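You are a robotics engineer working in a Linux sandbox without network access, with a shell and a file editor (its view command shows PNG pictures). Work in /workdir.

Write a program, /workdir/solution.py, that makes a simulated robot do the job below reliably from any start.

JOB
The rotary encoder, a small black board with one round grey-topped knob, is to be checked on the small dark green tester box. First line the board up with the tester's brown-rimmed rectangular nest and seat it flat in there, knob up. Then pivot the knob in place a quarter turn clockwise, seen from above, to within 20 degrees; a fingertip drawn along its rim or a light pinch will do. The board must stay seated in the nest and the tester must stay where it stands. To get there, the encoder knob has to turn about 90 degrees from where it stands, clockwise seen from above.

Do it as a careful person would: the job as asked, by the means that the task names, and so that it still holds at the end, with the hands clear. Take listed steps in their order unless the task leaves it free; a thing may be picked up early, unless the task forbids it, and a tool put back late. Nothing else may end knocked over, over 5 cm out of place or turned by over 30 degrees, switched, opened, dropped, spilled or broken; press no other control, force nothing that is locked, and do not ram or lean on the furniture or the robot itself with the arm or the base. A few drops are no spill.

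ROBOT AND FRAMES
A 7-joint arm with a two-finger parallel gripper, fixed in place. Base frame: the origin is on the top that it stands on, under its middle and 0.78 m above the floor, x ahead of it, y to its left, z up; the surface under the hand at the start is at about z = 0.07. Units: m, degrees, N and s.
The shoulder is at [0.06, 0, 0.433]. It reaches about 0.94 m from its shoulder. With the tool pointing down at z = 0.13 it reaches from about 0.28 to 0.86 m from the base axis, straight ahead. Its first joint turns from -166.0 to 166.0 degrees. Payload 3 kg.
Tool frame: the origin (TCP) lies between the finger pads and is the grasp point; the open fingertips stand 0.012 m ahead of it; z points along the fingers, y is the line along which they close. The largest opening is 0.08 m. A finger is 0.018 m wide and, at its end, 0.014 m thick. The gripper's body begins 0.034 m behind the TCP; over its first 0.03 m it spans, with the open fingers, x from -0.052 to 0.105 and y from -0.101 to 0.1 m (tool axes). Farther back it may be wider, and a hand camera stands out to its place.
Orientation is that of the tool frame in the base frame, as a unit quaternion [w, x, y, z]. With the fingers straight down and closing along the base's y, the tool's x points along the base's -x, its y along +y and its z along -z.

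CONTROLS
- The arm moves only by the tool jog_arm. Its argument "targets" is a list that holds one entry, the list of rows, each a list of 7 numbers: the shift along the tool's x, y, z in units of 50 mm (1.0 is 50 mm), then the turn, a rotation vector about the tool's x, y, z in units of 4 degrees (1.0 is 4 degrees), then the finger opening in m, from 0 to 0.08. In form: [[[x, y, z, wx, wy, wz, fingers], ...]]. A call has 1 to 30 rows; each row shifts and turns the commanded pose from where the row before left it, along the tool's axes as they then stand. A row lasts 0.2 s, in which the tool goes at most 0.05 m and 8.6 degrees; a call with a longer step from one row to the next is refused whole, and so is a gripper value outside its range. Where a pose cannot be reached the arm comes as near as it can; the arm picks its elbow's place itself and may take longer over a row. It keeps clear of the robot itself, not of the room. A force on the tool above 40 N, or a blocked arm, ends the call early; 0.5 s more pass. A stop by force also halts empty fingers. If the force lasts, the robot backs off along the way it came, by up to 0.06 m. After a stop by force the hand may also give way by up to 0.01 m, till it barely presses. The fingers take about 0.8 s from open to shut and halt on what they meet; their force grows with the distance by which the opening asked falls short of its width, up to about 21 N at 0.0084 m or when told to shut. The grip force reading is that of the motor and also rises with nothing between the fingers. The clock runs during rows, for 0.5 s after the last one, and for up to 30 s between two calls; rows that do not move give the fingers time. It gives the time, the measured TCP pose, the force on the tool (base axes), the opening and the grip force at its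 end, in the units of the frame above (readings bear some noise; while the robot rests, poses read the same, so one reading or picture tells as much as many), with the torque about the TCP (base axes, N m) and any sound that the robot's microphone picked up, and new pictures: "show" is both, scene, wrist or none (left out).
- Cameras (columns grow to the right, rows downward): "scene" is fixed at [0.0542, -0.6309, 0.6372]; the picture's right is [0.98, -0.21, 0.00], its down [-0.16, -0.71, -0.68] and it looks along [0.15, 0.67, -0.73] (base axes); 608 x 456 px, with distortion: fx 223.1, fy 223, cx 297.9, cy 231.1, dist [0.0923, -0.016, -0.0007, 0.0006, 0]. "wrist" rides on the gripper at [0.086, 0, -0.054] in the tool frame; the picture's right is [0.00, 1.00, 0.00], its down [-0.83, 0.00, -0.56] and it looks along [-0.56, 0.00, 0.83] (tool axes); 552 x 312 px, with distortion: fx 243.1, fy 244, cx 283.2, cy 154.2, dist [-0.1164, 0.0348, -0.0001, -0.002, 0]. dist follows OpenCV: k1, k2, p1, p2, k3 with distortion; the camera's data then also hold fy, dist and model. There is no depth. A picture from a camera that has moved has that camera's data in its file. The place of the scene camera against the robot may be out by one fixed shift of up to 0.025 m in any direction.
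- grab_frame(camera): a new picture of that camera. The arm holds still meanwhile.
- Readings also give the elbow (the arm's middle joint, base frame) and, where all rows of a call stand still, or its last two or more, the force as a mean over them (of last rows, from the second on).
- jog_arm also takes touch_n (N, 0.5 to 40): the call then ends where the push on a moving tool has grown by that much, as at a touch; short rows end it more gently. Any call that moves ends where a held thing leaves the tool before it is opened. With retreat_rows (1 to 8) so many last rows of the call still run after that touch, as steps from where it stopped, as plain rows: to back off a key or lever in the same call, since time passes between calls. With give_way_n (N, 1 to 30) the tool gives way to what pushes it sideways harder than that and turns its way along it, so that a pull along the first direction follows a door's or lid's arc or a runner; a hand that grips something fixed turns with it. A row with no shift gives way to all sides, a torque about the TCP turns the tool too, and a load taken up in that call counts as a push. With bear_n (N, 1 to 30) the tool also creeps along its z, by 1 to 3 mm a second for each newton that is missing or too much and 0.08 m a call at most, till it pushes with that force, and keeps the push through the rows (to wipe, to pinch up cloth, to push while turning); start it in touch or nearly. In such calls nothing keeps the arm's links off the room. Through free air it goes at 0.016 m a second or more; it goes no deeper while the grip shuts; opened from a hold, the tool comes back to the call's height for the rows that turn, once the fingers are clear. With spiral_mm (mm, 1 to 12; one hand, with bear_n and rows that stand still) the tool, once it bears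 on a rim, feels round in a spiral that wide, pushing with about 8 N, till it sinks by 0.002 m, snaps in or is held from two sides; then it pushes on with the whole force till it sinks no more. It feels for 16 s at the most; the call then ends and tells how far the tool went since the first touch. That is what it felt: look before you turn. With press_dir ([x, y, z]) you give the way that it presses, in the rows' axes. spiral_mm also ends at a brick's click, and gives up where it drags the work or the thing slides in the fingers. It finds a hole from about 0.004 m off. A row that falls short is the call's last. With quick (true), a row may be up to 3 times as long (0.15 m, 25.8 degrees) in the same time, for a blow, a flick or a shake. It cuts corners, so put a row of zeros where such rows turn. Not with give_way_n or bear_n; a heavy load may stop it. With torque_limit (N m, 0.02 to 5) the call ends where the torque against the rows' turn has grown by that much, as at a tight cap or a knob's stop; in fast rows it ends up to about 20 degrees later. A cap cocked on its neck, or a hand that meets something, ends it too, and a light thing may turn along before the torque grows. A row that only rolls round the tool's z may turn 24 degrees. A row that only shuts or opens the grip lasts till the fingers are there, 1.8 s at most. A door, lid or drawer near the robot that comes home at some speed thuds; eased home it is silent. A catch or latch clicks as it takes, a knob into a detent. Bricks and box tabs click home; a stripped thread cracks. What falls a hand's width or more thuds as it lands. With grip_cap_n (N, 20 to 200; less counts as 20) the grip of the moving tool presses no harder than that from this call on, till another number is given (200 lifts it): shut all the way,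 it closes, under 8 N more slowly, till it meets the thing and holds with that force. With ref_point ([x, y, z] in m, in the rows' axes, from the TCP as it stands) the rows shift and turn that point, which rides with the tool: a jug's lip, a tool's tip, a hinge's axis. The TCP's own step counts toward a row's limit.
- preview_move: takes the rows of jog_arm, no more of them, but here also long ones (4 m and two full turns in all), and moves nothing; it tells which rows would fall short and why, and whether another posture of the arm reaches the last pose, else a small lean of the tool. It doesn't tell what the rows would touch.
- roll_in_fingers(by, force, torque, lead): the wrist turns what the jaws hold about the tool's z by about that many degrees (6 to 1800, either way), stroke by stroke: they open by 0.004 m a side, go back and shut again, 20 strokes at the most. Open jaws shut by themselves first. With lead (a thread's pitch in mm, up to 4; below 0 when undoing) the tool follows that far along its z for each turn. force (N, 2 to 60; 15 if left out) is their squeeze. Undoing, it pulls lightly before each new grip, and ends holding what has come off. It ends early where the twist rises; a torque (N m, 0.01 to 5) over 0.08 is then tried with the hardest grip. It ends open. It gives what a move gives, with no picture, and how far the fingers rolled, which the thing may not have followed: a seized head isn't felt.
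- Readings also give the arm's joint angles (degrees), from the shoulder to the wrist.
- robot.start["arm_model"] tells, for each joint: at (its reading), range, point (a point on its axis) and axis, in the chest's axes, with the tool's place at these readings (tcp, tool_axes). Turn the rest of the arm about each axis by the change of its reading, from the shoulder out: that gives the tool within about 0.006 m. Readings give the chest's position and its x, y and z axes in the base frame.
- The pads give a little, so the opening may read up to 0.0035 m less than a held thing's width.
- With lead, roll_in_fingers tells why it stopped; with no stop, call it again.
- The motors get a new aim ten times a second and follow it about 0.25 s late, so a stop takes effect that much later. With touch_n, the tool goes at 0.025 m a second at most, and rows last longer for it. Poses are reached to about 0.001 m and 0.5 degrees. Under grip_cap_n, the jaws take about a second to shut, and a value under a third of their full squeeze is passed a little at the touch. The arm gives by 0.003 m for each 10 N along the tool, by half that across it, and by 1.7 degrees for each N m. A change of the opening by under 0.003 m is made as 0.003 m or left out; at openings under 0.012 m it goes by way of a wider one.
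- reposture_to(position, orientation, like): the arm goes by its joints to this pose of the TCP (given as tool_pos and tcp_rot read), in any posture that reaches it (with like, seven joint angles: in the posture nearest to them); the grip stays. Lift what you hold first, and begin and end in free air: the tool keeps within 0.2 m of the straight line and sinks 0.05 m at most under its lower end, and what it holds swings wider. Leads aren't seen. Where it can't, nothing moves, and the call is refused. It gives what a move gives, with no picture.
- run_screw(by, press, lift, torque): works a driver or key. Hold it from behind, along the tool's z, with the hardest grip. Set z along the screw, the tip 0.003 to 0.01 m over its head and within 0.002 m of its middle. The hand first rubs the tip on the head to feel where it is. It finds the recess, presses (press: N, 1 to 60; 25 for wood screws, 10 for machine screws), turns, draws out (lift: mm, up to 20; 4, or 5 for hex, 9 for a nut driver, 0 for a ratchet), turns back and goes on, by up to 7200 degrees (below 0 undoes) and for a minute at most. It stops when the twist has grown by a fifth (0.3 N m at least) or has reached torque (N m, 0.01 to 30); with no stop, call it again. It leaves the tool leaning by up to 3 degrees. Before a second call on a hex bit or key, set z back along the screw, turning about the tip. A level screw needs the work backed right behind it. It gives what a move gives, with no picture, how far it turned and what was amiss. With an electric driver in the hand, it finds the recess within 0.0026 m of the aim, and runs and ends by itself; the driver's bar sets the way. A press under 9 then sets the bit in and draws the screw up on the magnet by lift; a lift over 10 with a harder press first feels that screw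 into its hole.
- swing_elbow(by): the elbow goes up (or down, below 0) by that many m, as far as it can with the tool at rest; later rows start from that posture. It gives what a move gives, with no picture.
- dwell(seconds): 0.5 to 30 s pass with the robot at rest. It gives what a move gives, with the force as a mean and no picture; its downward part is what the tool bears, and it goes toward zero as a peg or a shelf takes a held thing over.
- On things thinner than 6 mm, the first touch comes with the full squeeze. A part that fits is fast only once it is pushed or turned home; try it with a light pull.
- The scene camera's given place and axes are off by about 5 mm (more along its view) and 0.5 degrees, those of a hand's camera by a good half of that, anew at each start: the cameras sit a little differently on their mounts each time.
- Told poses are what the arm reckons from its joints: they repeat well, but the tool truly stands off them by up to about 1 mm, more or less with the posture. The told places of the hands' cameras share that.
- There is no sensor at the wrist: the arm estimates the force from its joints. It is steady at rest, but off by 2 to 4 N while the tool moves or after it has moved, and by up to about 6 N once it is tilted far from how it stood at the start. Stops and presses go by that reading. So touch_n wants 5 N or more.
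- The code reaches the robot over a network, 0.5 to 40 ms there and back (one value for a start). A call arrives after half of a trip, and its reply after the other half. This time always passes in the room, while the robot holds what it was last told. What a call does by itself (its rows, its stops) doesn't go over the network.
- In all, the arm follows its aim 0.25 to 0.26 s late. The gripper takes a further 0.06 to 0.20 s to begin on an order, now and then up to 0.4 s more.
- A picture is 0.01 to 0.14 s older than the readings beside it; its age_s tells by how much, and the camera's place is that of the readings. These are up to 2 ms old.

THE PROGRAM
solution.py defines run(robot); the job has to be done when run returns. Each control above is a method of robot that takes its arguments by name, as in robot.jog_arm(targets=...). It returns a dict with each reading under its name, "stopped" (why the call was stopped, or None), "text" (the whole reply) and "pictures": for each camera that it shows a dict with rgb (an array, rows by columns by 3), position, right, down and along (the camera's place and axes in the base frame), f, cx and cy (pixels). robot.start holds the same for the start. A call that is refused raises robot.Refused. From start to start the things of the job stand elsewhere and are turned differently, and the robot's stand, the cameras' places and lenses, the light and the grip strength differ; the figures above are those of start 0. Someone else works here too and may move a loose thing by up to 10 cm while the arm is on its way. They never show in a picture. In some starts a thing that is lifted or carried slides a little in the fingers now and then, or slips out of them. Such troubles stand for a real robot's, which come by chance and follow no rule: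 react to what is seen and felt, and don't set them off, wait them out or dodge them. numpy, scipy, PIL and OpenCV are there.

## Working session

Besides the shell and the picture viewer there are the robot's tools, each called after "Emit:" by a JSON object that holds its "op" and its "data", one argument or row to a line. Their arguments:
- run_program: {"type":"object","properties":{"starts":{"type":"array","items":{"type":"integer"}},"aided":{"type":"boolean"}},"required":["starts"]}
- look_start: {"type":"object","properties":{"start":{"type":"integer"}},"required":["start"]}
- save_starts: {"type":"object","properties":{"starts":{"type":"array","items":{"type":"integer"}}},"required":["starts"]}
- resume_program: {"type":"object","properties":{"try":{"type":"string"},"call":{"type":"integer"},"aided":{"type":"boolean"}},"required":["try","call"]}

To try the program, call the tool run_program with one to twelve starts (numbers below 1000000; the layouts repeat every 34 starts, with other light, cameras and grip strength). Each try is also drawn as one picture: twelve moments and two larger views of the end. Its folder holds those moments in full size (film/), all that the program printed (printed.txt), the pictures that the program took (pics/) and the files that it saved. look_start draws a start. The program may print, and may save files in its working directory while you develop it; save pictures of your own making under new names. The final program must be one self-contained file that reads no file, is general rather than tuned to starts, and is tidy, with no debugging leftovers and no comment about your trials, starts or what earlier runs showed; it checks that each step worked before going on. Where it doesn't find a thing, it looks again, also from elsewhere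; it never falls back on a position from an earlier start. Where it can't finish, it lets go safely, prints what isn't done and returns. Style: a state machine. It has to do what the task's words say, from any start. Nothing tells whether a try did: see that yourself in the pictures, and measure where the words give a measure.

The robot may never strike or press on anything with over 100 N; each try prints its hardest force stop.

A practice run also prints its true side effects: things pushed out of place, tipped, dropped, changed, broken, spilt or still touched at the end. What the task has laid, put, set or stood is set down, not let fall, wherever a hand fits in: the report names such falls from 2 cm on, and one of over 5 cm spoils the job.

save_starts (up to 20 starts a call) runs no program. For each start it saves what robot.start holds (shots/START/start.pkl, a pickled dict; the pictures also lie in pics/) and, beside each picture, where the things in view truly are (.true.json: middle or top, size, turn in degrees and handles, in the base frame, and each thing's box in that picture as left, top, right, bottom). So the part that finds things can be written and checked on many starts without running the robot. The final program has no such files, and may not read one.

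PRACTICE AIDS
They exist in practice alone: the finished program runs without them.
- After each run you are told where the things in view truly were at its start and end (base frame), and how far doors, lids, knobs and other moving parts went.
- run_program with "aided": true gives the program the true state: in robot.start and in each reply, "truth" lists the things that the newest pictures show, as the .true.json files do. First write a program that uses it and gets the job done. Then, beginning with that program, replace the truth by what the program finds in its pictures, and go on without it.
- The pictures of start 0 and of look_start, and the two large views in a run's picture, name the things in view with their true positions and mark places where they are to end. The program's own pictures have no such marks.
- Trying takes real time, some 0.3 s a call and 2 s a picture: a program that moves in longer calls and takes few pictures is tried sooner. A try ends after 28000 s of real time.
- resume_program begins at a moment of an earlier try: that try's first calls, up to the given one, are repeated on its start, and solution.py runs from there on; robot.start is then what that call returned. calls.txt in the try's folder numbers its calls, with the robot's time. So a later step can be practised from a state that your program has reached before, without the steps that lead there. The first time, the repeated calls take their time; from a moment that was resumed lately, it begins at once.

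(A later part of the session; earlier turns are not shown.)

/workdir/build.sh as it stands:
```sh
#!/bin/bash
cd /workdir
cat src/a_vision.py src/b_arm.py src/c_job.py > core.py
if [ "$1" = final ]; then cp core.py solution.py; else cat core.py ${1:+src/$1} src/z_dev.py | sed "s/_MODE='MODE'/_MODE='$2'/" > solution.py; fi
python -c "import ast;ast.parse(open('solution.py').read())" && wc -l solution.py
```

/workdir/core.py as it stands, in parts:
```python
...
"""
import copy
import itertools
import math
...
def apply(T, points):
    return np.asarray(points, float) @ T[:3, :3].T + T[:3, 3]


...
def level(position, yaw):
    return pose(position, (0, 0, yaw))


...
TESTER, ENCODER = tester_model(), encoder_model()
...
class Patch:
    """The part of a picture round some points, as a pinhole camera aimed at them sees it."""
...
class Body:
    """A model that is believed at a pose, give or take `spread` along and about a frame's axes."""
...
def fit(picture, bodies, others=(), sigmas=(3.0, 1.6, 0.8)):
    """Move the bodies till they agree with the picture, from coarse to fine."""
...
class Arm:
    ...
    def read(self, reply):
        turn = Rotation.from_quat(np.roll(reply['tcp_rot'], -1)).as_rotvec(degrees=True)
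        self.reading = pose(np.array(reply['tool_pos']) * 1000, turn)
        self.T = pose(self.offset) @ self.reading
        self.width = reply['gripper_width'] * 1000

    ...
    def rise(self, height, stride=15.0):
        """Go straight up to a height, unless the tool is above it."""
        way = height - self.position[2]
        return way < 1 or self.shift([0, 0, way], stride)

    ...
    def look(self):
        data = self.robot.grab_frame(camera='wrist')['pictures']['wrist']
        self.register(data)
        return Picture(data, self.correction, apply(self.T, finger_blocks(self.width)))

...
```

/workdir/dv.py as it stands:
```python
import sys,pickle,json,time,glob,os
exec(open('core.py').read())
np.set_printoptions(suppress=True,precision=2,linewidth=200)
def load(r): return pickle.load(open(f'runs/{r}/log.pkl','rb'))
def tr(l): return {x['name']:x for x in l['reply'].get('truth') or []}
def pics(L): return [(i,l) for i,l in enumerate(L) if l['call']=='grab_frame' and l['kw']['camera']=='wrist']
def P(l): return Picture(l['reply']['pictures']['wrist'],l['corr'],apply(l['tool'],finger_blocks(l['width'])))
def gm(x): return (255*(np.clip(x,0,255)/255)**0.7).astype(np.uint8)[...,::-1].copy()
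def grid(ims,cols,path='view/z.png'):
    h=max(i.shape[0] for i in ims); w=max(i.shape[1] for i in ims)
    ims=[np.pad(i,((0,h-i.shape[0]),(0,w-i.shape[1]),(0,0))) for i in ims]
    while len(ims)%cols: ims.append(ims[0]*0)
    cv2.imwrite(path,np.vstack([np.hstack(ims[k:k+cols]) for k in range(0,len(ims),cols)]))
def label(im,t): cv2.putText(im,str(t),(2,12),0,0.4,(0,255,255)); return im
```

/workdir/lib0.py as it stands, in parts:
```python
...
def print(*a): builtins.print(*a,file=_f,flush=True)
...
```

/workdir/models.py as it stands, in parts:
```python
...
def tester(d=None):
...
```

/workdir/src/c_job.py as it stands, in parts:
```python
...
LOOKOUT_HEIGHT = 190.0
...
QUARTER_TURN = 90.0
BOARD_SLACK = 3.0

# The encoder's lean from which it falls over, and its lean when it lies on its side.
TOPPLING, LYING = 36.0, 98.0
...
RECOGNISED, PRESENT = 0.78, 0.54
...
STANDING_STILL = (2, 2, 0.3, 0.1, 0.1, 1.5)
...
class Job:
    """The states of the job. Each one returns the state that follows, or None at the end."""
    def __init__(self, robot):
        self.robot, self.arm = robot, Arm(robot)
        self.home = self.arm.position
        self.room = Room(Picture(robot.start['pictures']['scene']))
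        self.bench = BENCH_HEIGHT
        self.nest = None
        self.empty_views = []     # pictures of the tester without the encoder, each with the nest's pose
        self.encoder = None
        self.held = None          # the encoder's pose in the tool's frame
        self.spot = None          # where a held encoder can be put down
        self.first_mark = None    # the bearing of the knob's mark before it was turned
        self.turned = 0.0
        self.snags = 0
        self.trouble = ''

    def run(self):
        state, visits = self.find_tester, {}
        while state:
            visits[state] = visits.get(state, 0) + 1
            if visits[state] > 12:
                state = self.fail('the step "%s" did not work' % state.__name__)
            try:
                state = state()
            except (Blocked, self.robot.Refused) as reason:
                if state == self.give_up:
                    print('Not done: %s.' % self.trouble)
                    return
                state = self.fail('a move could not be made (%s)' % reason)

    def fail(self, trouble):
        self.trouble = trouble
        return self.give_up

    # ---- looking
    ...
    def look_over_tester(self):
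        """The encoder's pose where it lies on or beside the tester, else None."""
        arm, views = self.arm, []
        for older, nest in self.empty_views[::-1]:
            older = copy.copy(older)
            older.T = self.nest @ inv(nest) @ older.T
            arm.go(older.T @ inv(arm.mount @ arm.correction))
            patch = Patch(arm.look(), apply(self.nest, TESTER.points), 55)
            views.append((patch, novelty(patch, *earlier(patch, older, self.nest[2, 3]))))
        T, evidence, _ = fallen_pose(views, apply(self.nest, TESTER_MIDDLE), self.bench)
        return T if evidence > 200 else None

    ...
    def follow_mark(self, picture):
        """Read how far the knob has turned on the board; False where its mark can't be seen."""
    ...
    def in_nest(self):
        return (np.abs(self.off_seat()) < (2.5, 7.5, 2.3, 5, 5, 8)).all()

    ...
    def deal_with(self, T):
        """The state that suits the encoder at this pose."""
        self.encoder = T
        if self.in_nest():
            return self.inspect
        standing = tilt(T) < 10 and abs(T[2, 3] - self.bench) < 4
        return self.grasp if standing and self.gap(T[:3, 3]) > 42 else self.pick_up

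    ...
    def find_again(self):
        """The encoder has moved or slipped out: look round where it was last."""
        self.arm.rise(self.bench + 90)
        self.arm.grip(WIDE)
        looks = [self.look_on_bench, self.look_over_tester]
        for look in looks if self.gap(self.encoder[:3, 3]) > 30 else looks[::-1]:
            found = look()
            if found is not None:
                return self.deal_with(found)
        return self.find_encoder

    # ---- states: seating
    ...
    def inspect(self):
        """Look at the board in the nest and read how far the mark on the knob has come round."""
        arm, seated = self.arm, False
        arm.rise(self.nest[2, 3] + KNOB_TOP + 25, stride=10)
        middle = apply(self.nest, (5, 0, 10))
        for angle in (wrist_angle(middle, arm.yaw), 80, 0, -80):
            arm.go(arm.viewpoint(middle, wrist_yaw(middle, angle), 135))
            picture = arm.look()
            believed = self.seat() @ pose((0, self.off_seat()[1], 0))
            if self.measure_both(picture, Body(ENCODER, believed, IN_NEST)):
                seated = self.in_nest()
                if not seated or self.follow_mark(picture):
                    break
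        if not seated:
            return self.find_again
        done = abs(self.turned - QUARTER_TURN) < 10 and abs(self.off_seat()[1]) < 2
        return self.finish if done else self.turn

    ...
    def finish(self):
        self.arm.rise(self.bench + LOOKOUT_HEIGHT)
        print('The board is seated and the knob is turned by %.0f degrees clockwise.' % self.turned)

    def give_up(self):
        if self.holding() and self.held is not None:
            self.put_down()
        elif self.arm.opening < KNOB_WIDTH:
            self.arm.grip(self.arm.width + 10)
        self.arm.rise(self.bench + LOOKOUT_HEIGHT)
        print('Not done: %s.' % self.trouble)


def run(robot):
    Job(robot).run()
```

```bash
cd /workdir && cp -r src old/src_v6 && python - <<'E'
p='src/c_job.py'; s=open(p).read()
a=s.index('    def run(self):'); b=s.index('    def fail(self')
s=s[:a]+'''    def run(self):
        state, visits = self.find_tester, collections.Counter()
        while state:
            visits[state] += 1
            if visits[state] > MOST_VISITS:
                state = self.fail('the step "%s" did not work' % state.__name__)
            try:
                state = state()
            except Exception as reason:
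                trouble = 'the step "%s" broke off (%s)' % (state.__name__, reason)
                state = None if state == self.give_up else self.fail(trouble)
        if self.trouble:
            undone = 'turning the knob' if self.seated else 'seating the board and turning the knob'
            print('Not done: %s; %s.' % (undone, self.trouble))
        else:
            print('The board is seated and the knob is turned by %.0f degrees clockwise.' % self.turned)

'''+s[b:]
s=s.replace('''        print('The board is seated and the knob is turned by %.0f degrees clockwise.' % self.turned)

    def give_up''','''
    def give_up''')
s=s.replace('''        self.arm.rise(self.bench + LOOKOUT_HEIGHT)
        print('Not done: %s.' % self.trouble)
''','''        self.arm.rise(self.bench + LOOKOUT_HEIGHT)
''')
s=s.replace("BOARD_SLACK = 3.0\n","BOARD_SLACK = 3.0\nMOST_VISITS = 12\n")
s=s.replace("        self.turned = 0.0\n        self.snags","        self.turned = 0.0\n        self.seated = False\n        self.snags")
s=s.replace("arm, seated = self.arm, False","arm, self.seated = self.arm, False")
s=s.replace("""                seated = self.in_nest()
                if not seated or self.follow_mark(picture):
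                    break
        if not seated:""","""                self.seated = self.in_nest()
                if not self.seated or self.follow_mark(picture):
                    break
        if not self.seated:""")
s=s.replace('''            patch = Patch(arm.look(), apply(self.nest, TESTER.points), 55)
''','''            picture, tester = arm.look(), Body(TESTER, self.nest, STANDING_STILL)
            fit(picture, [tester], sigmas=(1.2,))
            if tester.likeness < PRESENT:
                return None
            patch = Patch(picture, apply(self.nest, TESTER.points), 55)
''')
s=s.replace('''                return self.deal_with(found)
        return self.find_encoder
''','''                return self.deal_with(found)
        return self.find_tester
''')
open(p,'w').write(s)
p='src/a_vision.py'; s=open(p).read()
s=s.replace("import copy\n","import collections\nimport copy\n"); open(p,'w').write(s)
E
cat > src/y_moved.py <<'E'


# ---- practice only: the tester is believed elsewhere, as if it had been moved
_carry=Job.carry; _done=[]
def carry(self):
    if not _done:
        _done.append(1); rng=np.random.default_rng(int(self.robot.start['pictures']['wrist']['rgb'].sum()))
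        a=rng.uniform(0,2*math.pi); d=rng.choice([12,30,70]); print('shift',d,round(math.degrees(a)))
        self.nest=self.nest@level((d*math.cos(a),d*math.sin(a),0),rng.uniform(-15,15))
    return _carry(self)
Job.carry=carry
E
./build.sh y_moved.py; cat > d35.py <<'E'
from dv import *
X=[]
for r in sorted(glob.glob('runs/01[2-9]_*')):
    L=load(r[5:])
    for i,l in pics(L):
        if l['state']=='look_over_tester':
            b=Body(TESTER,l['nest'],STANDING_STILL); fit(P(l),[b],sigmas=(1.2,))
            c=Body(TESTER,l['nest']@level((25,-20,0),10),STANDING_STILL); fit(P(l),[c],sigmas=(1.2,)); X.append((round(b.likeness,2),round(c.likeness,2),r[5:],i))
print(len(X),sorted(X)[:8],max(x[1] for x in X))
E
OMP_NUM_THREADS=1 python d35.py; python -m pyflakes core.py 2>&1 | head; awk 'length>120' core.py | wc -l
```

```text
1428 solution.py
183 [(0.59, 0.04, '016_start7', 35), (0.6, 0.07, '012_start32', 44), (0.62, 0.04, '012_start31', 41), (0.63, 0.06, '012_start28', 41), (0.64, 0.07, '012_start29', 41), (0.64, 0.11, '012_start31', 39), (0.64, 0.12, '012_start29', 39), (0.66, 0.11, '012_start32', 42)] 0.74
python3.13: No module named pyflakes
0
```

```bash
cd /workdir && cat build.sh && wc -l src/*.py && cat src/c_job.py
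```

```text
#!/bin/bash
cd /workdir
cat src/a_vision.py src/b_arm.py src/c_job.py > core.py
if [ "$1" = final ]; then cp core.py solution.py; else cat core.py ${1:+src/$1} src/z_dev.py | sed "s/_MODE='MODE'/_MODE='$2'/" > solution.py; fi
python -c "import ast;ast.parse(open('solution.py').read())" && wc -l solution.py
  708 src/a_vision.py
  131 src/b_arm.py
  513 src/c_job.py
   22 src/y_drop.py
   11 src/y_moved.py
   65 src/z_dev.py
 1450 total


# ------------------------------------------------------------------ the job

GRIP_HEIGHT = KNOB_TOP - 2.0
CARRY_HEIGHT = NEST_HEIGHT + 14.0
LOOKOUT_HEIGHT = 190.0
CLUTTER_HEIGHT = 42.0
OVER_RIM = 7.0
QUARTER_TURN = 90.0
BOARD_SLACK = 3.0
MOST_VISITS = 12

# The encoder's lean from which it falls over, and its lean when it lies on its side.
TOPPLING, LYING = 36.0, 98.0

# The likeness from which a thing counts as recognised, and as being where it was expected.
RECOGNISED, PRESENT = 0.78, 0.54

# How far a thing may be from where it is believed: along x, y and z, then about them.
ROUGHLY = (6, 6, 4, 0.5, 0.5, 8)
ON_BENCH = (5, 5, 0.1, 0.1, 0.1, 8)
IN_NEST = (2, 3, 1, 4, 4, 4)
STANDING_STILL = (2, 2, 0.3, 0.1, 0.1, 1.5)
IN_FINGERS = (0.3, 0.2, 2, 0.3, 2, 2)


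def camera_correction(views, nest):
    """The wrist camera's true pose in its told one, and the tester's, from views all round it."""
    corners = np.array([(x, y, z) for x in (-17, 60) for y in (-28, 28) for z in (-5, 5)], float)

    def image(camera, T):
        q = apply(inv(camera) @ T, corners)
        return (q[:, :2] / q[:, 2:]).ravel() * 250

    def errors(v):
        correction, T = pose(v[:3], v[3:6]), nest @ level(v[6:9], v[9])
        misfits = [image(picture.told @ correction, T) - image(picture.T, seen) for picture, seen in views]
        doubts = np.r_[v[:3] / 6, v[3:6] / 0.5, (T[2, 3] - BENCH_HEIGHT - NEST_HEIGHT) / 1.0]
        return np.r_[np.concatenate(misfits), doubts]

    v = least_squares(errors, np.zeros(10)).x
    return pose(v[:3], v[3:6]), nest @ level(v[6:9], v[9]), np.abs(errors(v)[:-7]).max()


class Job:
    """The states of the job. Each one returns the state that follows, or None at the end."""

    def __init__(self, robot):
        self.robot, self.arm = robot, Arm(robot)
        self.home = self.arm.position
        self.room = Room(Picture(robot.start['pictures']['scene']))
        self.bench = BENCH_HEIGHT
        self.nest = None
        self.empty_views = []     # pictures of the tester without the encoder, each with the nest's pose
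        self.encoder = None
        self.held = None          # the encoder's pose in the tool's frame
        self.spot = None          # where a held encoder can be put down
        self.first_mark = None    # the bearing of the knob's mark before it was turned
        self.turned = 0.0
        self.seated = False
        self.snags = 0
        self.trouble = ''

    def run(self):
        state, visits = self.find_tester, collections.Counter()
        while state:
            visits[state] += 1
            if visits[state] > MOST_VISITS:
                state = self.fail('the step "%s" did not work' % state.__name__)
            try:
                state = state()
            except Exception as reason:
                trouble = 'the step "%s" broke off (%s)' % (state.__name__, reason)
                state = None if state == self.give_up else self.fail(trouble)
        if self.trouble:
            undone = 'turning the knob' if self.seated else 'seating the board and turning the knob'
            print('Not done: %s; %s.' % (undone, self.trouble))
        else:
            print('The board is seated and the knob is turned by %.0f degrees clockwise.' % self.turned)

    def fail(self, trouble):
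        self.trouble = trouble
        return self.give_up

    # ---- looking

    def look_at_bench(self):
        """A picture from the wrist that leaves out the tester, once that is found."""
        picture = self.arm.look()
        if self.nest is not None:
            picture.hide(apply(self.nest, TESTER_HULL))
        self.room.add(picture)
        return picture

    def recognise(self, picture, model, centre, reach, detail=0.72):
        """The poses at which a picture clearly shows a thing standing on the bench, most likely first."""
        spread = ROUGHLY if model is TESTER else ON_BENCH
        for found in sightings(picture, model, centre, reach, self.bench):
            guesses = []
            for misfit, T in found:
                if misfit < min(found[0][0] + 0.2, 0.6) and not any(agree(T, other, 30, 40) for other in guesses):
                    guesses.append(T)
            if guesses and on_bare_bench(picture, model, guesses[0]):
                best = max((close_in(picture, model, T, spread) for T in guesses[:4]), key=lambda body: body.likeness)
                if best.likeness > RECOGNISED and best.detail > detail and norm(best.T[:2, 3] - centre[:2]) < reach:
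                    yield best.T

    def search(self, model, first, reach, detail):
        """Look all round from one place and then from others; go close only to what looks like the thing."""
        arm = self.arm
        arm.rise(first[2])
        hints = [found[0][1][:3, 3] for found in sightings(arm.overview(), model, first, reach, self.bench, 12)]
        for near in [None] + hints[:1] + [first]:
            lookout = first if near is None else self.room.spot(near) + (0, 0, LOOKOUT_HEIGHT)
            angles = [wrist_angle(lookout, bearing(hint - lookout)) for hint in hints[:1]]
            for angle in angles + [-110, -37, 37, 110]:
                arm.rise(lookout[2])
                arm.go(hand_pose(lookout, wrist_yaw(lookout, angle)))
                for guess in self.recognise(self.look_at_bench(), model, lookout, reach, detail):
                    for T in self.recognise(self.visit(guess[:3, 3]), model, guess[:3, 3], 150):
                        return T
        return None

    def visit(self, place, angle=None):
        """Go and take a close picture of a place on the bench."""
        arm, place = self.arm, np.r_[place[:2], self.bench + 15]
        angle = 0.5 * wrist_angle(place, arm.yaw) if angle is None else angle
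        goal = arm.viewpoint(place, wrist_yaw(place, angle), 190)
        arm.rise(goal[2, 3])
        arm.go(goal)
        return self.look_at_bench()

    def look_on_bench(self):
        """The encoder's pose where it stands or lies on the bench near its last place, else None."""
        place = self.encoder[:3, 3]
        for angle in (None, -math.copysign(70, wrist_angle(place, self.arm.yaw))):
            picture = self.visit(place, angle)
            found = next(self.recognise(picture, ENCODER, place, 150), None)
            if found is None and self.held is not None:
                spots = dark_spots(picture, place, 100, self.bench + 12, 13, 1)
                found = self.look_round(spots[0]) if spots else None
            if found is not None:
                return found
        return None

    def look_round(self, spot):
        """The encoder's pose where it is the thing that lies at a spot on the bench, else None."""
        arm, views = self.arm, []
        side = math.copysign(1, wrist_angle(spot, arm.yaw))
        for angle in (90, 30, -30, -90):
            arm.go(arm.viewpoint(spot, wrist_yaw(spot, side * angle), 140))
            patch = Patch(self.look_at_bench(), spot + solid(circle(0, 0, 20), -12, 12), 20)
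            views.append((patch, islands(patch)))
        T, evidence, total = fallen_pose(views, spot, self.bench)
        return landed(T, self.bench) if evidence > max(150, 0.65 * total) else None

    def look_over_tester(self):
        """The encoder's pose where it lies on or beside the tester, else None."""
        arm, views = self.arm, []
        for older, nest in self.empty_views[::-1]:
            older = copy.copy(older)
            older.T = self.nest @ inv(nest) @ older.T
            arm.go(older.T @ inv(arm.mount @ arm.correction))
            picture, tester = arm.look(), Body(TESTER, self.nest, STANDING_STILL)
            fit(picture, [tester], sigmas=(1.2,))
            if tester.likeness < PRESENT:
                return None
            patch = Patch(picture, apply(self.nest, TESTER.points), 55)
            views.append((patch, novelty(patch, *earlier(patch, older, self.nest[2, 3]))))
        T, evidence, _ = fallen_pose(views, apply(self.nest, TESTER_MIDDLE), self.bench)
        return T if evidence > 200 else None

    def measure_encoder(self, picture):
        """The encoder's pose where it stands on the bench as believed, else None."""
        body = Body(ENCODER, self.encoder, ON_BENCH)
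        fit(picture, [body], [(TESTER, self.nest)])
        return level([*body.T[:2, 3], self.bench], heading(body.T)) if body.likeness > PRESENT else None

    def measure_both(self, picture, board):
        """Fit the encoder and the tester in one picture; False where one of them is not there."""
        tester = Body(TESTER, self.nest, STANDING_STILL)
        fit(picture, [board, tester], sigmas=(2.0, 1.2, 0.8))
        if min(board.likeness, tester.likeness) < PRESENT:
            return False
        self.encoder, self.nest = board.T, tester.T
        return True

    def measure_load(self):
        """Look at the encoder in the fingers over the nest; a slide in the fingers is followed."""
        picture, tool = self.arm.look(), self.arm.T
        boards = [Body(ENCODER, tool @ pose((0, 0, slide)) @ self.held, IN_FINGERS, tool) for slide in (0, 4, 8, 12)]
        for board in boards:
            fit(picture, [board], [(TESTER, self.nest)], sigmas=(2.0, 0.8))
        held = inv(tool) @ max(boards, key=lambda board: board.likeness + 0.04 * (board is boards[0])).belief
        for _ in range(3):
            board = Body(ENCODER, tool @ held, IN_FINGERS, tool)
            if not self.measure_both(picture, board):
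                return False
            if agree(board.T, board.belief, 1.0, 2.5):
                break
            held = inv(tool) @ board.T
        self.held = held
        return True

    def follow_mark(self, picture):
        """Read how far the knob has turned on the board; False where its mark can't be seen."""
        mark = read_pointer(picture, self.encoder)
        if mark is None:
            return False
        if self.first_mark is None:
            self.first_mark = mark + self.turned
        self.turned = wrap(self.first_mark - mark)
        return True

    # ---- judging and planning

    def seat(self, height=0.0):
        """The encoder's pose in the middle of the nest, or that much above it."""
        return self.nest @ pose((0, 0, height)) @ inv(pose(BOARD_MIDDLE))

    def off_seat(self):
        return twist(inv(self.seat()) @ self.encoder)

    def in_nest(self):
        return (np.abs(self.off_seat()) < (2.5, 7.5, 2.3, 5, 5, 8)).all()

    def holding(self):
        return self.arm.opening == SHUT and self.arm.width > 5

    def gap(self, points, block=TESTER_BLOCKS[0]):
        """How far points are to the side of a block of the tester."""
        middle, half, _ = block
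        return norm(np.maximum(np.abs(apply(inv(self.nest), points)[..., :2] - middle) - half, 0), axis=-1)

    def clearance(self, tool, hand):
        """How far the hand stays above the bench, the tester and what else stands about."""
        points = apply(tool, hand)
        ground = np.where(hand[:, 2] > -30, 0.0, np.where(self.room.at(points) > 0, 3.0, CLUTTER_HEIGHT))
        for block in TESTER_BLOCKS:
            ground = np.maximum(ground, (self.gap(points, block) < 2) * (NEST_HEIGHT + block[2]))
        return (points[:, 2] - self.bench - ground).min()

    def grasp_turn(self):
        """The tool's yaw on the encoder: best closing across the board, and within the wrist's range."""
        def cost(offset):
            angles = [abs(wrist_angle(T[:3, 3], heading(T) + offset)) for T in (self.encoder, self.nest)]
            return 10 * max(max(angles) - WRIST_FREEDOM, 0) + abs(abs(offset) - 90)
        return min(range(-180, 180, 5), key=cost)

    def free_grasp(self):
        """The tool's pose and opening that take the encoder as it lies.

        Best is a hold on the knob, as nearly along it as there is room for; else one from end to end.
        """
        knob, middle = apply(self.encoder, [(0, 0, 24), (0, 0, KNOB_TOP / 2)])
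        plans = []
        for angle, pitch in itertools.product(np.arange(-WRIST_FREEDOM, WRIST_FREEDOM, 3), range(-45, 46, 3)):
            tool = hand_pose(knob, wrist_yaw(knob, angle), pitch)
            _, askew, along = np.degrees(np.arcsin(np.clip(-self.encoder[:3, 2] @ tool[:3, :3], -1, 1)))
            if abs(askew) < 5 and (abs(pitch) <= 24 or abs(angle - SIDEWAYS) < 35):
                cost, openings = 2 * abs(askew) - along, (AROUND_KNOB, 32.0, 22.0)
            elif abs(askew) > 70 and pitch == 0:
                cost, openings, tool[:3, 3] = 300 - abs(askew), (AROUND_KNOB,), middle
            else:
                continue
            for side, depth, opening in itertools.product((0, -4, 4), (7, 5, 3.5, 2), openings):
                risk = 0.02 * abs(angle) + 6 * abs(side) + 80 / depth + 300 / (opening - 12)
                plans.append((cost + risk, tool @ pose((pitch / 9 + side, 0, depth - 12)), opening))
        hands = {opening: hand_points(opening) for opening in {plan[2] for plan in plans}}
        plans.sort(key=lambda plan: plan[0])
        return next((plan[1:] for plan in plans if self.clearance(plan[1], hands[plan[2]]) > 1), None)

    def landing(self):
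        """The tool's pose that puts the load on the spot: so that it will stand, or else lying sideways."""
        hand, plans = hand_points(32.0), []
        yaw = wrist_yaw(self.spot, SIDEWAYS if abs(self.held[1, 2]) < 0.7 else SIDEWAYS - 90)
        for pitch in range(-50, 51):
            load = landed(hand_pose(self.spot, yaw, pitch) @ self.held, self.bench)
            if self.clearance(load @ inv(self.held), hand) > 0.5:
                cost = tilt(load) if tilt(load) < TOPPLING else TOPPLING + abs(tilt(load) - LYING)
                plans.append((cost + 0.2 * abs(pitch), load @ inv(self.held)))
        return min(plans, key=lambda plan: plan[0], default=(0, None))[1]

    def deal_with(self, T):
        """The state that suits the encoder at this pose."""
        self.encoder = T
        if self.in_nest():
            return self.inspect
        standing = tilt(T) < 10 and abs(T[2, 3] - self.bench) < 4
        return self.grasp if standing and self.gap(T[:3, 3]) > 42 else self.pick_up

    # ---- states: finding

    def find_tester(self):
        self.nest = None
        self.nest = self.search(TESTER, self.home, reach=700, detail=0.4)
        return self.fail('the tester was not found') if self.nest is None else self.calibrate

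    def calibrate(self):
        """The wrist camera is not quite where it is told to be: measure it on the tester."""
        arm, views = self.arm, []
        middle = apply(self.nest, TESTER_MIDDLE)
        for angle, distance, pitch in ((-85, 135, 0), (-30, 150, 22), (10, 135, 0), (95, 135, 0)):
            arm.go(arm.viewpoint(middle, wrist_yaw(middle, angle), distance, pitch))
            picture = arm.look()
            body = close_in(picture, TESTER, self.nest, (15, 15, 15, 2, 2, 5))
            if body.likeness < RECOGNISED or body.detail < 0.6:
                return self.find_tester
            views.append((picture, body.T))
            arm.correction, self.nest, error = camera_correction(views, level(self.nest[:3, 3], heading(self.nest)))
        self.bench = self.nest[2, 3] - NEST_HEIGHT
        for picture, _ in views:
            picture.T = picture.told @ arm.correction
        self.empty_views = [(picture, self.nest) for picture, _ in views]
        return self.find_encoder if error < 2.5 else self.calibrate

    def find_encoder(self):
        found = self.search(ENCODER, np.r_[self.nest[:2, 3], self.bench + LOOKOUT_HEIGHT], reach=360, detail=0.65)
        return self.fail('the encoder was not found') if found is None else self.deal_with(found)

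    def find_again(self):
        """The encoder has moved or slipped out: look round where it was last."""
        self.arm.rise(self.bench + 90)
        self.arm.grip(WIDE)
        looks = [self.look_on_bench, self.look_over_tester]
        for look in looks if self.gap(self.encoder[:3, 3]) > 30 else looks[::-1]:
            found = look()
            if found is not None:
                return self.deal_with(found)
        return self.find_tester

    # ---- states: seating

    def grasp(self):
        arm, offset = self.arm, self.grasp_turn()
        self.encoder = level([*self.encoder[:2, 3], self.bench], heading(self.encoder))
        arm.opening = AROUND_KNOB
        for height, stride, tolerance in ((50, 15, 6), (24, 10, 2), (0, 8, 1.5)):
            goal = hand_pose(apply(self.encoder, (0, 0, GRIP_HEIGHT + height)), heading(self.encoder) + offset)
            if not arm.move(goal, stride):
                return self.find_again
            picture = arm.look()
            seen = self.measure_encoder(picture)
            if seen is None or not agree(seen, self.encoder, tolerance, 5):
                return self.find_again
            self.encoder = seen
            if self.first_mark is None:
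                self.follow_mark(picture)
        arm.settle(apply(self.encoder, (0, 0, GRIP_HEIGHT)))
        arm.grip(SHUT)
        self.spot = self.encoder[:3, 3]
        seen = self.measure_encoder(arm.look())
        if seen is None or not agree(seen, self.encoder, 2, 5) or abs(arm.width - KNOB_WIDTH) > 2:
            arm.grip(AROUND_KNOB)
            return self.find_again
        change = twist(inv(self.encoder) @ seen) / 2
        held = inv(arm.T) @ self.encoder @ pose(change[:3], change[3:])
        self.held = pose((0, -apply(held, (0, 0, 22))[1], 0)) @ held  # the fingers have centred the knob
        self.snags = 0
        return self.carry

    def carry(self):
        arm = self.arm
        arm.shift([0, 0, CARRY_HEIGHT], stride=8)
        if self.holding():
            arm.move(self.seat(CARRY_HEIGHT - NEST_HEIGHT) @ inv(self.held), swing=6)
        self.encoder = arm.T @ self.held
        return self.line_up

    def line_up(self):
        arm = self.arm
        for _ in range(6):
            if not self.holding():
                return self.find_again
            if not self.measure_load():
                return self.start_over
            if self.in_nest():
                arm.grip(AROUND_KNOB)
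                return self.inspect
            error = self.off_seat() - (0, 0.4, OVER_RIM, 0, 0, 0)
            if error[2] < -1.5:
                arm.shift([0, 0, -error[2]], stride=3)
                continue
            if norm(error[3:]) > 1.8 or error[2] > 1.5:
                arm.move(self.seat(OVER_RIM) @ inv(self.encoder) @ arm.T, stride=5, swing=3)
                continue

            def misfit(step):
                return (np.abs(error[:2] + step @ self.nest[:3, :2]) / NEST_PLAY).max() + 0.1 * norm(step)

            step = min((np.array([x, y, 0.0]) for x in range(-4, 5) for y in range(-4, 5)), key=misfit)
            if not step.any():
                break
            arm.settle(arm.position + step)
        return self.lower

    def lower(self):
        arm = self.arm
        goal = arm.position[2] - (inv(self.nest) @ arm.T @ self.held)[2, 3] + 0.6
        arm.shift([0, 0, goal - arm.position[2]], stride=1.5, touch_n=5)
        if not self.holding():
            return self.find_again
        if arm.position[2] < goal + 1.9 and self.measure_load() and self.in_nest():
            arm.grip(AROUND_KNOB)
            return self.inspect
        arm.rise(goal + OVER_RIM, stride=3)
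        self.snags += 1
        return self.line_up if self.snags < 3 else self.put_down

    def start_over(self):
        """The tester or the load is not as believed: put the encoder back and find both anew."""
        self.arm.rise(self.bench + CARRY_HEIGHT + GRIP_HEIGHT + 10, stride=8)
        self.put_down()
        return self.find_tester

    # ---- states: setting a fallen encoder on its feet

    def pick_up(self):
        arm = self.arm
        plan = self.free_grasp()
        if plan is None:
            return self.fail('the encoder lies where the fingers can not get at it')
        goal, arm.opening = plan
        arm.rise(goal[2, 3] + 50)
        for height, stride in ((50, 15), (18, 10)):
            if not arm.move(pose((0, 0, height)) @ goal, stride, swing=6):
                return self.find_again
        if arm.shift(goal[:3, 3] - arm.position, stride=2, touch_n=6):
            arm.settle(goal[:3, 3])
        elif arm.position[2] > goal[2, 3] + 3:
            return self.find_again
        arm.grip(SHUT)
        if not self.holding():
            arm.grip(plan[1])
            return self.find_again
        self.held = inv(arm.T) @ self.encoder
        self.spot = self.room.spot(self.nest[:3, 3])
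        return self.put_down

    def put_down(self):
        arm, goal = self.arm, self.landing()
        if goal is None:
            goal = landed(pose([*(self.spot - arm.position)[:2], 0]) @ arm.T @ self.held, self.bench) @ inv(self.held)
        lifted = landed(arm.T @ self.held, self.bench + CARRY_HEIGHT) @ inv(self.held)
        arm.rise(lifted[2, 3], stride=8)
        for waypoint in (pose([*(goal - arm.T)[:2, 3], 0]) @ arm.T, pose((0, 0, 18)) @ goal):
            if self.holding():
                arm.move(waypoint, swing=6)
        if self.holding():
            arm.shift(goal[:3, 3] + (0, 0, 0.7) - arm.position, stride=2, touch_n=5)
            arm.grip(arm.width + 18)
        self.encoder = arm.T @ self.held
        return self.find_again

    # ---- states: turning

    def inspect(self):
        """Look at the board in the nest and read how far the mark on the knob has come round."""
        arm, self.seated = self.arm, False
        arm.rise(self.nest[2, 3] + KNOB_TOP + 25, stride=10)
        middle = apply(self.nest, (5, 0, 10))
        for angle in (wrist_angle(middle, arm.yaw), 80, 0, -80):
            arm.go(arm.viewpoint(middle, wrist_yaw(middle, angle), 135))
            picture = arm.look()
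            believed = self.seat() @ pose((0, self.off_seat()[1], 0))
            if self.measure_both(picture, Body(ENCODER, believed, IN_NEST)):
                self.seated = self.in_nest()
                if not self.seated or self.follow_mark(picture):
                    break
        if not self.seated:
            return self.find_again
        done = abs(self.turned - QUARTER_TURN) < 10 and abs(self.off_seat()[1]) < 2
        return self.finish if done else self.turn

    def turn(self):
        """Pinch the knob lightly, bring the board to the middle of the nest, and turn."""
        arm, angle = self.arm, QUARTER_TURN - self.turned
        knob = apply(self.encoder, (0, 0, GRIP_HEIGHT))
        arm.opening = AROUND_KNOB
        for height, stride in ((25, 15), (0, 8)):
            if not arm.move(hand_pose(knob + (0, 0, height), wrist_yaw(knob, angle / 2)), stride):
                return self.inspect
        if not self.measure_both(arm.look(), Body(ENCODER, self.encoder, STANDING_STILL)):
            return self.inspect
        arm.settle(apply(self.encoder, (0, 0, GRIP_HEIGHT)))
        arm.grip(LIGHT_PINCH)
        if abs(arm.width - KNOB_WIDTH) < 1.5:
            if abs(self.off_seat()[1]) > 1.5:
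                arm.settle(arm.position + self.nest[:3, 1] * (0.3 - self.off_seat()[1]))
                self.encoder = self.seat()
            # The board turns in the nest before the knob follows; turning back squares it again.
            slack, yaw, rows = math.copysign(BOARD_SLACK, angle), arm.yaw, math.ceil(abs(angle) / 4 + 1)
            arm.jog([(0, 0, 0, 0, 0, share) for share in [(angle + slack) / rows] * rows + [0, 0, -slack]])
            self.turned += wrap(yaw - arm.yaw)
        arm.grip(AROUND_KNOB)
        return self.inspect

    # ---- states: the end

    def finish(self):
        self.arm.rise(self.bench + LOOKOUT_HEIGHT)

    def give_up(self):
        if self.holding() and self.held is not None:
            self.put_down()
        elif self.arm.opening < KNOB_WIDTH:
            self.arm.grip(self.arm.width + 10)
        self.arm.rise(self.bench + LOOKOUT_HEIGHT)


def run(robot):
    Job(robot).run()
```

```bash
cd /workdir && cat src/b_arm.py && cat src/y_moved.py src/y_drop.py && cat src/z_dev.py
```

```text
# ------------------------------------------------------------------ the arm

DOWN = np.diag([-1.0, 1.0, -1.0, 1.0])
WIDE, AROUND_KNOB, LIGHT_PINCH, SHUT = 80.0, 45.0, 12.0, 0.0

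# The wrist turns freely this far to either side of a yaw that is set off from the arm's bearing.
WRIST_MIDDLE, WRIST_FREEDOM = 50.0, 112.0
SIDEWAYS = 90.0 - WRIST_MIDDLE


def hand_pose(position, yaw, pitch=0.0):
    """The tool pointing down, its camera looking along `yaw`."""
    return level(position, yaw) @ DOWN @ pose(turn=(0, pitch, 0))


def wrist_angle(position, yaw):
    """How far the wrist is from the middle of its range with the tool so placed."""
    return wrap(yaw - bearing(position) - WRIST_MIDDLE)


def wrist_yaw(position, angle):
    return bearing(position) + WRIST_MIDDLE + np.clip(angle, -WRIST_FREEDOM, WRIST_FREEDOM)


class Blocked(Exception):
    """The arm has met something on its way."""


class Arm:
    """Moves of the tool to poses in the base frame, and pictures from the two cameras."""

    def __init__(self, robot):
        self.robot = robot
        self.offset, self.sights = np.zeros(3), []
        self.correction = np.eye(4)
        self.read(robot.start)
        self.register(robot.start['pictures']['wrist'])
        self.opening = min(self.width, WIDE)

    def read(self, reply):
        turn = Rotation.from_quat(np.roll(reply['tcp_rot'], -1)).as_rotvec(degrees=True)
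        self.reading = pose(np.array(reply['tool_pos']) * 1000, turn)
        self.T = pose(self.offset) @ self.reading
        self.width = reply['gripper_width'] * 1000

    def register(self, data):
        """The tool's readings stand off the camera's by a small fixed shift: go by the camera's."""
        self.sights.append((self.reading, Picture(data).told))
        terms = [np.c_[tool[:3, :3], np.eye(3)] for tool, _ in self.sights] + [np.diag([0, 0, 0, 0.1, 0.1, 1])]
        gaps = [camera[:3, 3] - tool[:3, 3] for tool, camera in self.sights] + [np.zeros(6)]
        lever, self.offset = np.split(np.linalg.lstsq(np.vstack(terms), np.concatenate(gaps), rcond=None)[0], 2)
        self.mount = pose(lever, np.mean([twist(inv(tool) @ camera)[3:] for tool, camera in self.sights], 0))
        self.T = self.sights[-1][1] @ inv(self.mount)

    @property
    def position(self):
        return self.T[:3, 3]

    @property
    def yaw(self):
        return heading(self.T @ DOWN)

    def jog(self, steps, **options):
        """Run steps given in the tool's axes; False where they were stopped."""
        rows = [[*map(float, np.array(step) / np.repeat([50, 4], 3)), self.opening / 1000] for step in steps]
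        for first in range(0, len(rows), 30):
            reply = self.robot.jog_arm(targets=[rows[first:first + 30]], **options)
            self.read(reply)
            if reply['stopped']:
                return False
        return True

    def move(self, goal, stride=15.0, swing=7.5, **options):
        """Go straight to a pose, easing in and out and turning the way the wrist allows."""
        ends = []
        for T in (self.T, goal):
            position, yaw = T[:3, 3], heading(T @ DOWN)
            lean = twist(inv(level(position, yaw)) @ T @ DOWN)[3:]
            ends.append(np.r_[position, bearing(position) + WRIST_MIDDLE + wrist_angle(position, yaw), lean])
        way = ends[1] - ends[0]
        count = math.ceil(max(norm(way[:3]) / stride, norm(way[3:]) / swing, 0.1))
        paces = np.r_[0, 0.5, np.ones(count - 1), 0.5] / count
        points = ends[0] + np.outer(np.cumsum(paces), way)
        path = [level(p[:3], p[3]) @ pose(turn=p[4:]) @ DOWN for p in points]
        return self.jog([twist(inv(a) @ b) for a, b in zip(path, path[1:])], **options)

    def go(self, goal):
        """Move through what should be free air; where something is in the way, go back."""
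        begin = self.T
        if not self.move(goal):
            self.move(begin)
            raise Blocked('something is in the way of the arm')

    def shift(self, vector, stride=15.0, **options):
        """Go by a vector in the base frame without turning."""
        count = math.ceil(norm(vector) / stride + 1e-6)
        return self.jog([np.r_[self.T[:3, :3].T @ vector / count, 0, 0, 0]] * count, **options)

    def rise(self, height, stride=15.0):
        """Go straight up to a height, unless the tool is above it."""
        way = height - self.position[2]
        return way < 1 or self.shift([0, 0, way], stride)

    def settle(self, position):
        """Creep to the nearest place that the arm can take; it moves in steps of a millimetre."""
        for _ in range(5):
            error = position - self.position
            error *= np.abs(error) > 0.6
            if not error.any():
                break
            self.shift(np.sign(error) * np.maximum(np.abs(error) - 0.7, 0.6))

    def grip(self, opening):
        self.opening = opening
        self.jog([np.zeros(6)])

    def viewpoint(self, target, yaw, distance, pitch=0.0):
        """The tool's pose that puts a point in the middle of the wrist camera's picture."""
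        T = hand_pose((0, 0, 0), yaw, pitch)
        T[:3, 3] = target - apply(T @ self.mount @ self.correction, (0, 0, distance))
        return T

    def look(self):
        data = self.robot.grab_frame(camera='wrist')['pictures']['wrist']
        self.register(data)
        return Picture(data, self.correction, apply(self.T, finger_blocks(self.width)))

    def overview(self):
        return Picture(self.robot.grab_frame(camera='scene')['pictures']['scene'])


# ---- practice only: the tester is believed elsewhere, as if it had been moved
_carry=Job.carry; _done=[]
def carry(self):
    if not _done:
        _done.append(1); rng=np.random.default_rng(int(self.robot.start['pictures']['wrist']['rgb'].sum()))
        a=rng.uniform(0,2*math.pi); d=rng.choice([12,30,70]); print('shift',d,round(math.degrees(a)))
        self.nest=self.nest@level((d*math.cos(a),d*math.sin(a),0),rng.uniform(-15,15))
    return _carry(self)
Job.carry=carry


# ---- practice only: let go once, over the tester or leaning over the bench
_carry=Job.carry; _dropped=[]
_MODE='MODE'
def carry(self):
    if _dropped: return _carry(self)
    _dropped.append(1)
    arm=self.arm; rng=np.random.default_rng(int(arm.robot.start['pictures']['wrist']['rgb'].sum()))
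    arm.shift([0,0,CARRY_HEIGHT],stride=8)
    bench=_MODE=='bench' or (_MODE=='mix' and rng.random()<0.4)
    if bench:
        way=(self.nest-arm.T)[:3,3]*(1,1,0); arm.shift(way*max(0,1-rng.uniform(65,110)/norm(way)))
        arm.shift([0,0,10]); T=arm.T@pose(turn=(0,rng.choice([-1,1])*rng.uniform(32,42),0)); arm.move(T)
    else:
        a=rng.uniform(0,2*math.pi); d=rng.uniform(8,34)
        arm.move(pose((d*math.cos(a),d*math.sin(a),0))@self.seat(CARRY_HEIGHT-NEST_HEIGHT)@pose(turn=(0,0,rng.uniform(-20,20)))@inv(self.held),stride=20,swing=6)
    arm.grip(30.0); arm.grip(30.0)
    if bench: arm.shift([0,0,20])
    self.encoder=arm.T@self.held
    return self.find_again
Job.carry=carry


# ================= development harness =================
import pickle as _pk, time as _tm, traceback as _tb
_LOG=[]; _JOB=[None]; _STATE=['']; _DBG=open('dbg.txt','w') if not globals().get('OFFLINE') else None
def _say(*a):
    if _DBG: print(*a,file=_DBG,flush=True)
    else: print(*a)
np.set_printoptions(suppress=True,precision=2,linewidth=200)
_TRUTH={}
class _Rec:
    def __init__(s,r): s.r=r; s.start=r.start; s.Refused=r.Refused; _LOG.append(dict(call='start',reply=dict(r.start),state=''))
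    def __getattr__(s,name):
        def f(**kw):
            rep=getattr(s.r,name)(**kw); j=_JOB[0]
            _LOG.append(dict(call=name,kw=kw,reply=dict(rep),state=_STATE[0],nest=j.nest,encoder=j.encoder,held=j.held,corr=j.arm.correction,tool=j.arm.T,width=j.arm.width,bench=j.bench))
            if name=='grab_frame' and rep.get('truth') is not None:
                _TRUTH.clear(); _TRUTH.update({t['name']:t for t in rep['truth']})
                e,k,n=(_TRUTH.get(x,{}) for x in('rotary encoder','encoder knob','encoder nest'))
                _say(f'  #{len(_LOG)-1} pic {kw["camera"]} true enc',e.get('centre'),e.get('yaw'),e.get('tilt'),'knob',k.get('centre'),k.get('now'),'nest',n.get('top'),n.get('yaw'))
            elif name=='grab_frame': _say(f'  #{len(_LOG)-1} pic {kw["camera"]}')
            else: _say(f'  #{len(_LOG)-1} {name} t',rep['time_s'],'p',np.array(rep['tool_pos'])*1000,'F',rep['wrist_force'],'w',rep['gripper_width'],rep['grip_force'],'j7',rep['joint angles'][6],'el',rep['elbow'][2],rep.get('heard') or '',rep['stopped'] or '')
            return rep
        return f
_fit=fit
def fit(picture,bodies,*a,**k):
    _fit(picture,bodies,*a,**k)
    _say('    fit',*[f"{'E' if b.model is ENCODER else 'T'} like {b.likeness:.2f} at {b.T[:3,3]} yaw {heading(b.T):.1f} tilt {tilt(b.T):.1f} shift {twist(b.shift)};" for b in bodies])
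    if len(bodies)==2: _say('      board in nest',twist(inv(bodies[1].T)@bodies[0].T@pose(BOARD_MIDDLE)))
_sight=sightings
def sightings(*a,**k):
    F=_sight(*a,**k); _say('    sight',[(round(float(f[0][0]),2),*f[0][1][:2,3].round().astype(int).tolist()) for f in F[:4]]); return F
_cc=camera_correction
def camera_correction(*a):
    r=_cc(*a); _say('    cal',twist(r[0]),twist(r[1]),round(r[2],2)); return r
_fp=fallen_pose
def fallen_pose(*a):
    T,e,t=_fp(*a); _say('    fallen',round(e),'of',round(t),'knob',apply(T,(0,0,22.6)),'tilt',round(tilt(T))); return T,e,t
_fg=Job.free_grasp
def _g(self):
    r=_fg(self)
    _say('    plan',True,r and (r[0][:3,3],'lean',round(tilt(r[0]@DOWN)),'open',r[1],'held',twist(inv(r[0]@DOWN)@self.encoder))); return r
Job.free_grasp=_g
_ld=Job.landing
def _l(self):
    r=_ld(self); _say('    landing',r is not None and (r[:3,3],'lean',round(tilt(r@DOWN)),'tilt',round(tilt(r@self.held)))); return r
Job.landing=_l
_rp=read_pointer
def read_pointer(p,n):
    r=_rp(p,n); pr=pointer_profile(p,n); _say('    pointer',r,pr.max().round(1),np.roll(pr,-pr.argmax())[25:-25].max().round(1)); return r
def _wrap(name):
    f=getattr(Job,name)
    def g(self,*a):
        _STATE[0]=name; _say('STATE',name); _SEQ.append(name); return f(self,*a)
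    g.__name__=name; setattr(Job,name,g)
_SEQ=[]
import inspect as _ins
for _n in 'find_tester calibrate find_encoder find_again look_over_tester look_round grasp carry line_up lower start_over pick_up put_down inspect turn finish give_up'.split(): _wrap(_n)
def run(robot):
    r=_Rec(robot); _JOB[0]=Job(r)
    try: _JOB[0].run()
    except Exception: _say(_tb.format_exc()); print(_tb.format_exc()[-600:])
    finally:
        print(' '.join(_SEQ[3:]))
        if _DBG: _pk.dump(_LOG,open('log.pkl','wb'))
```

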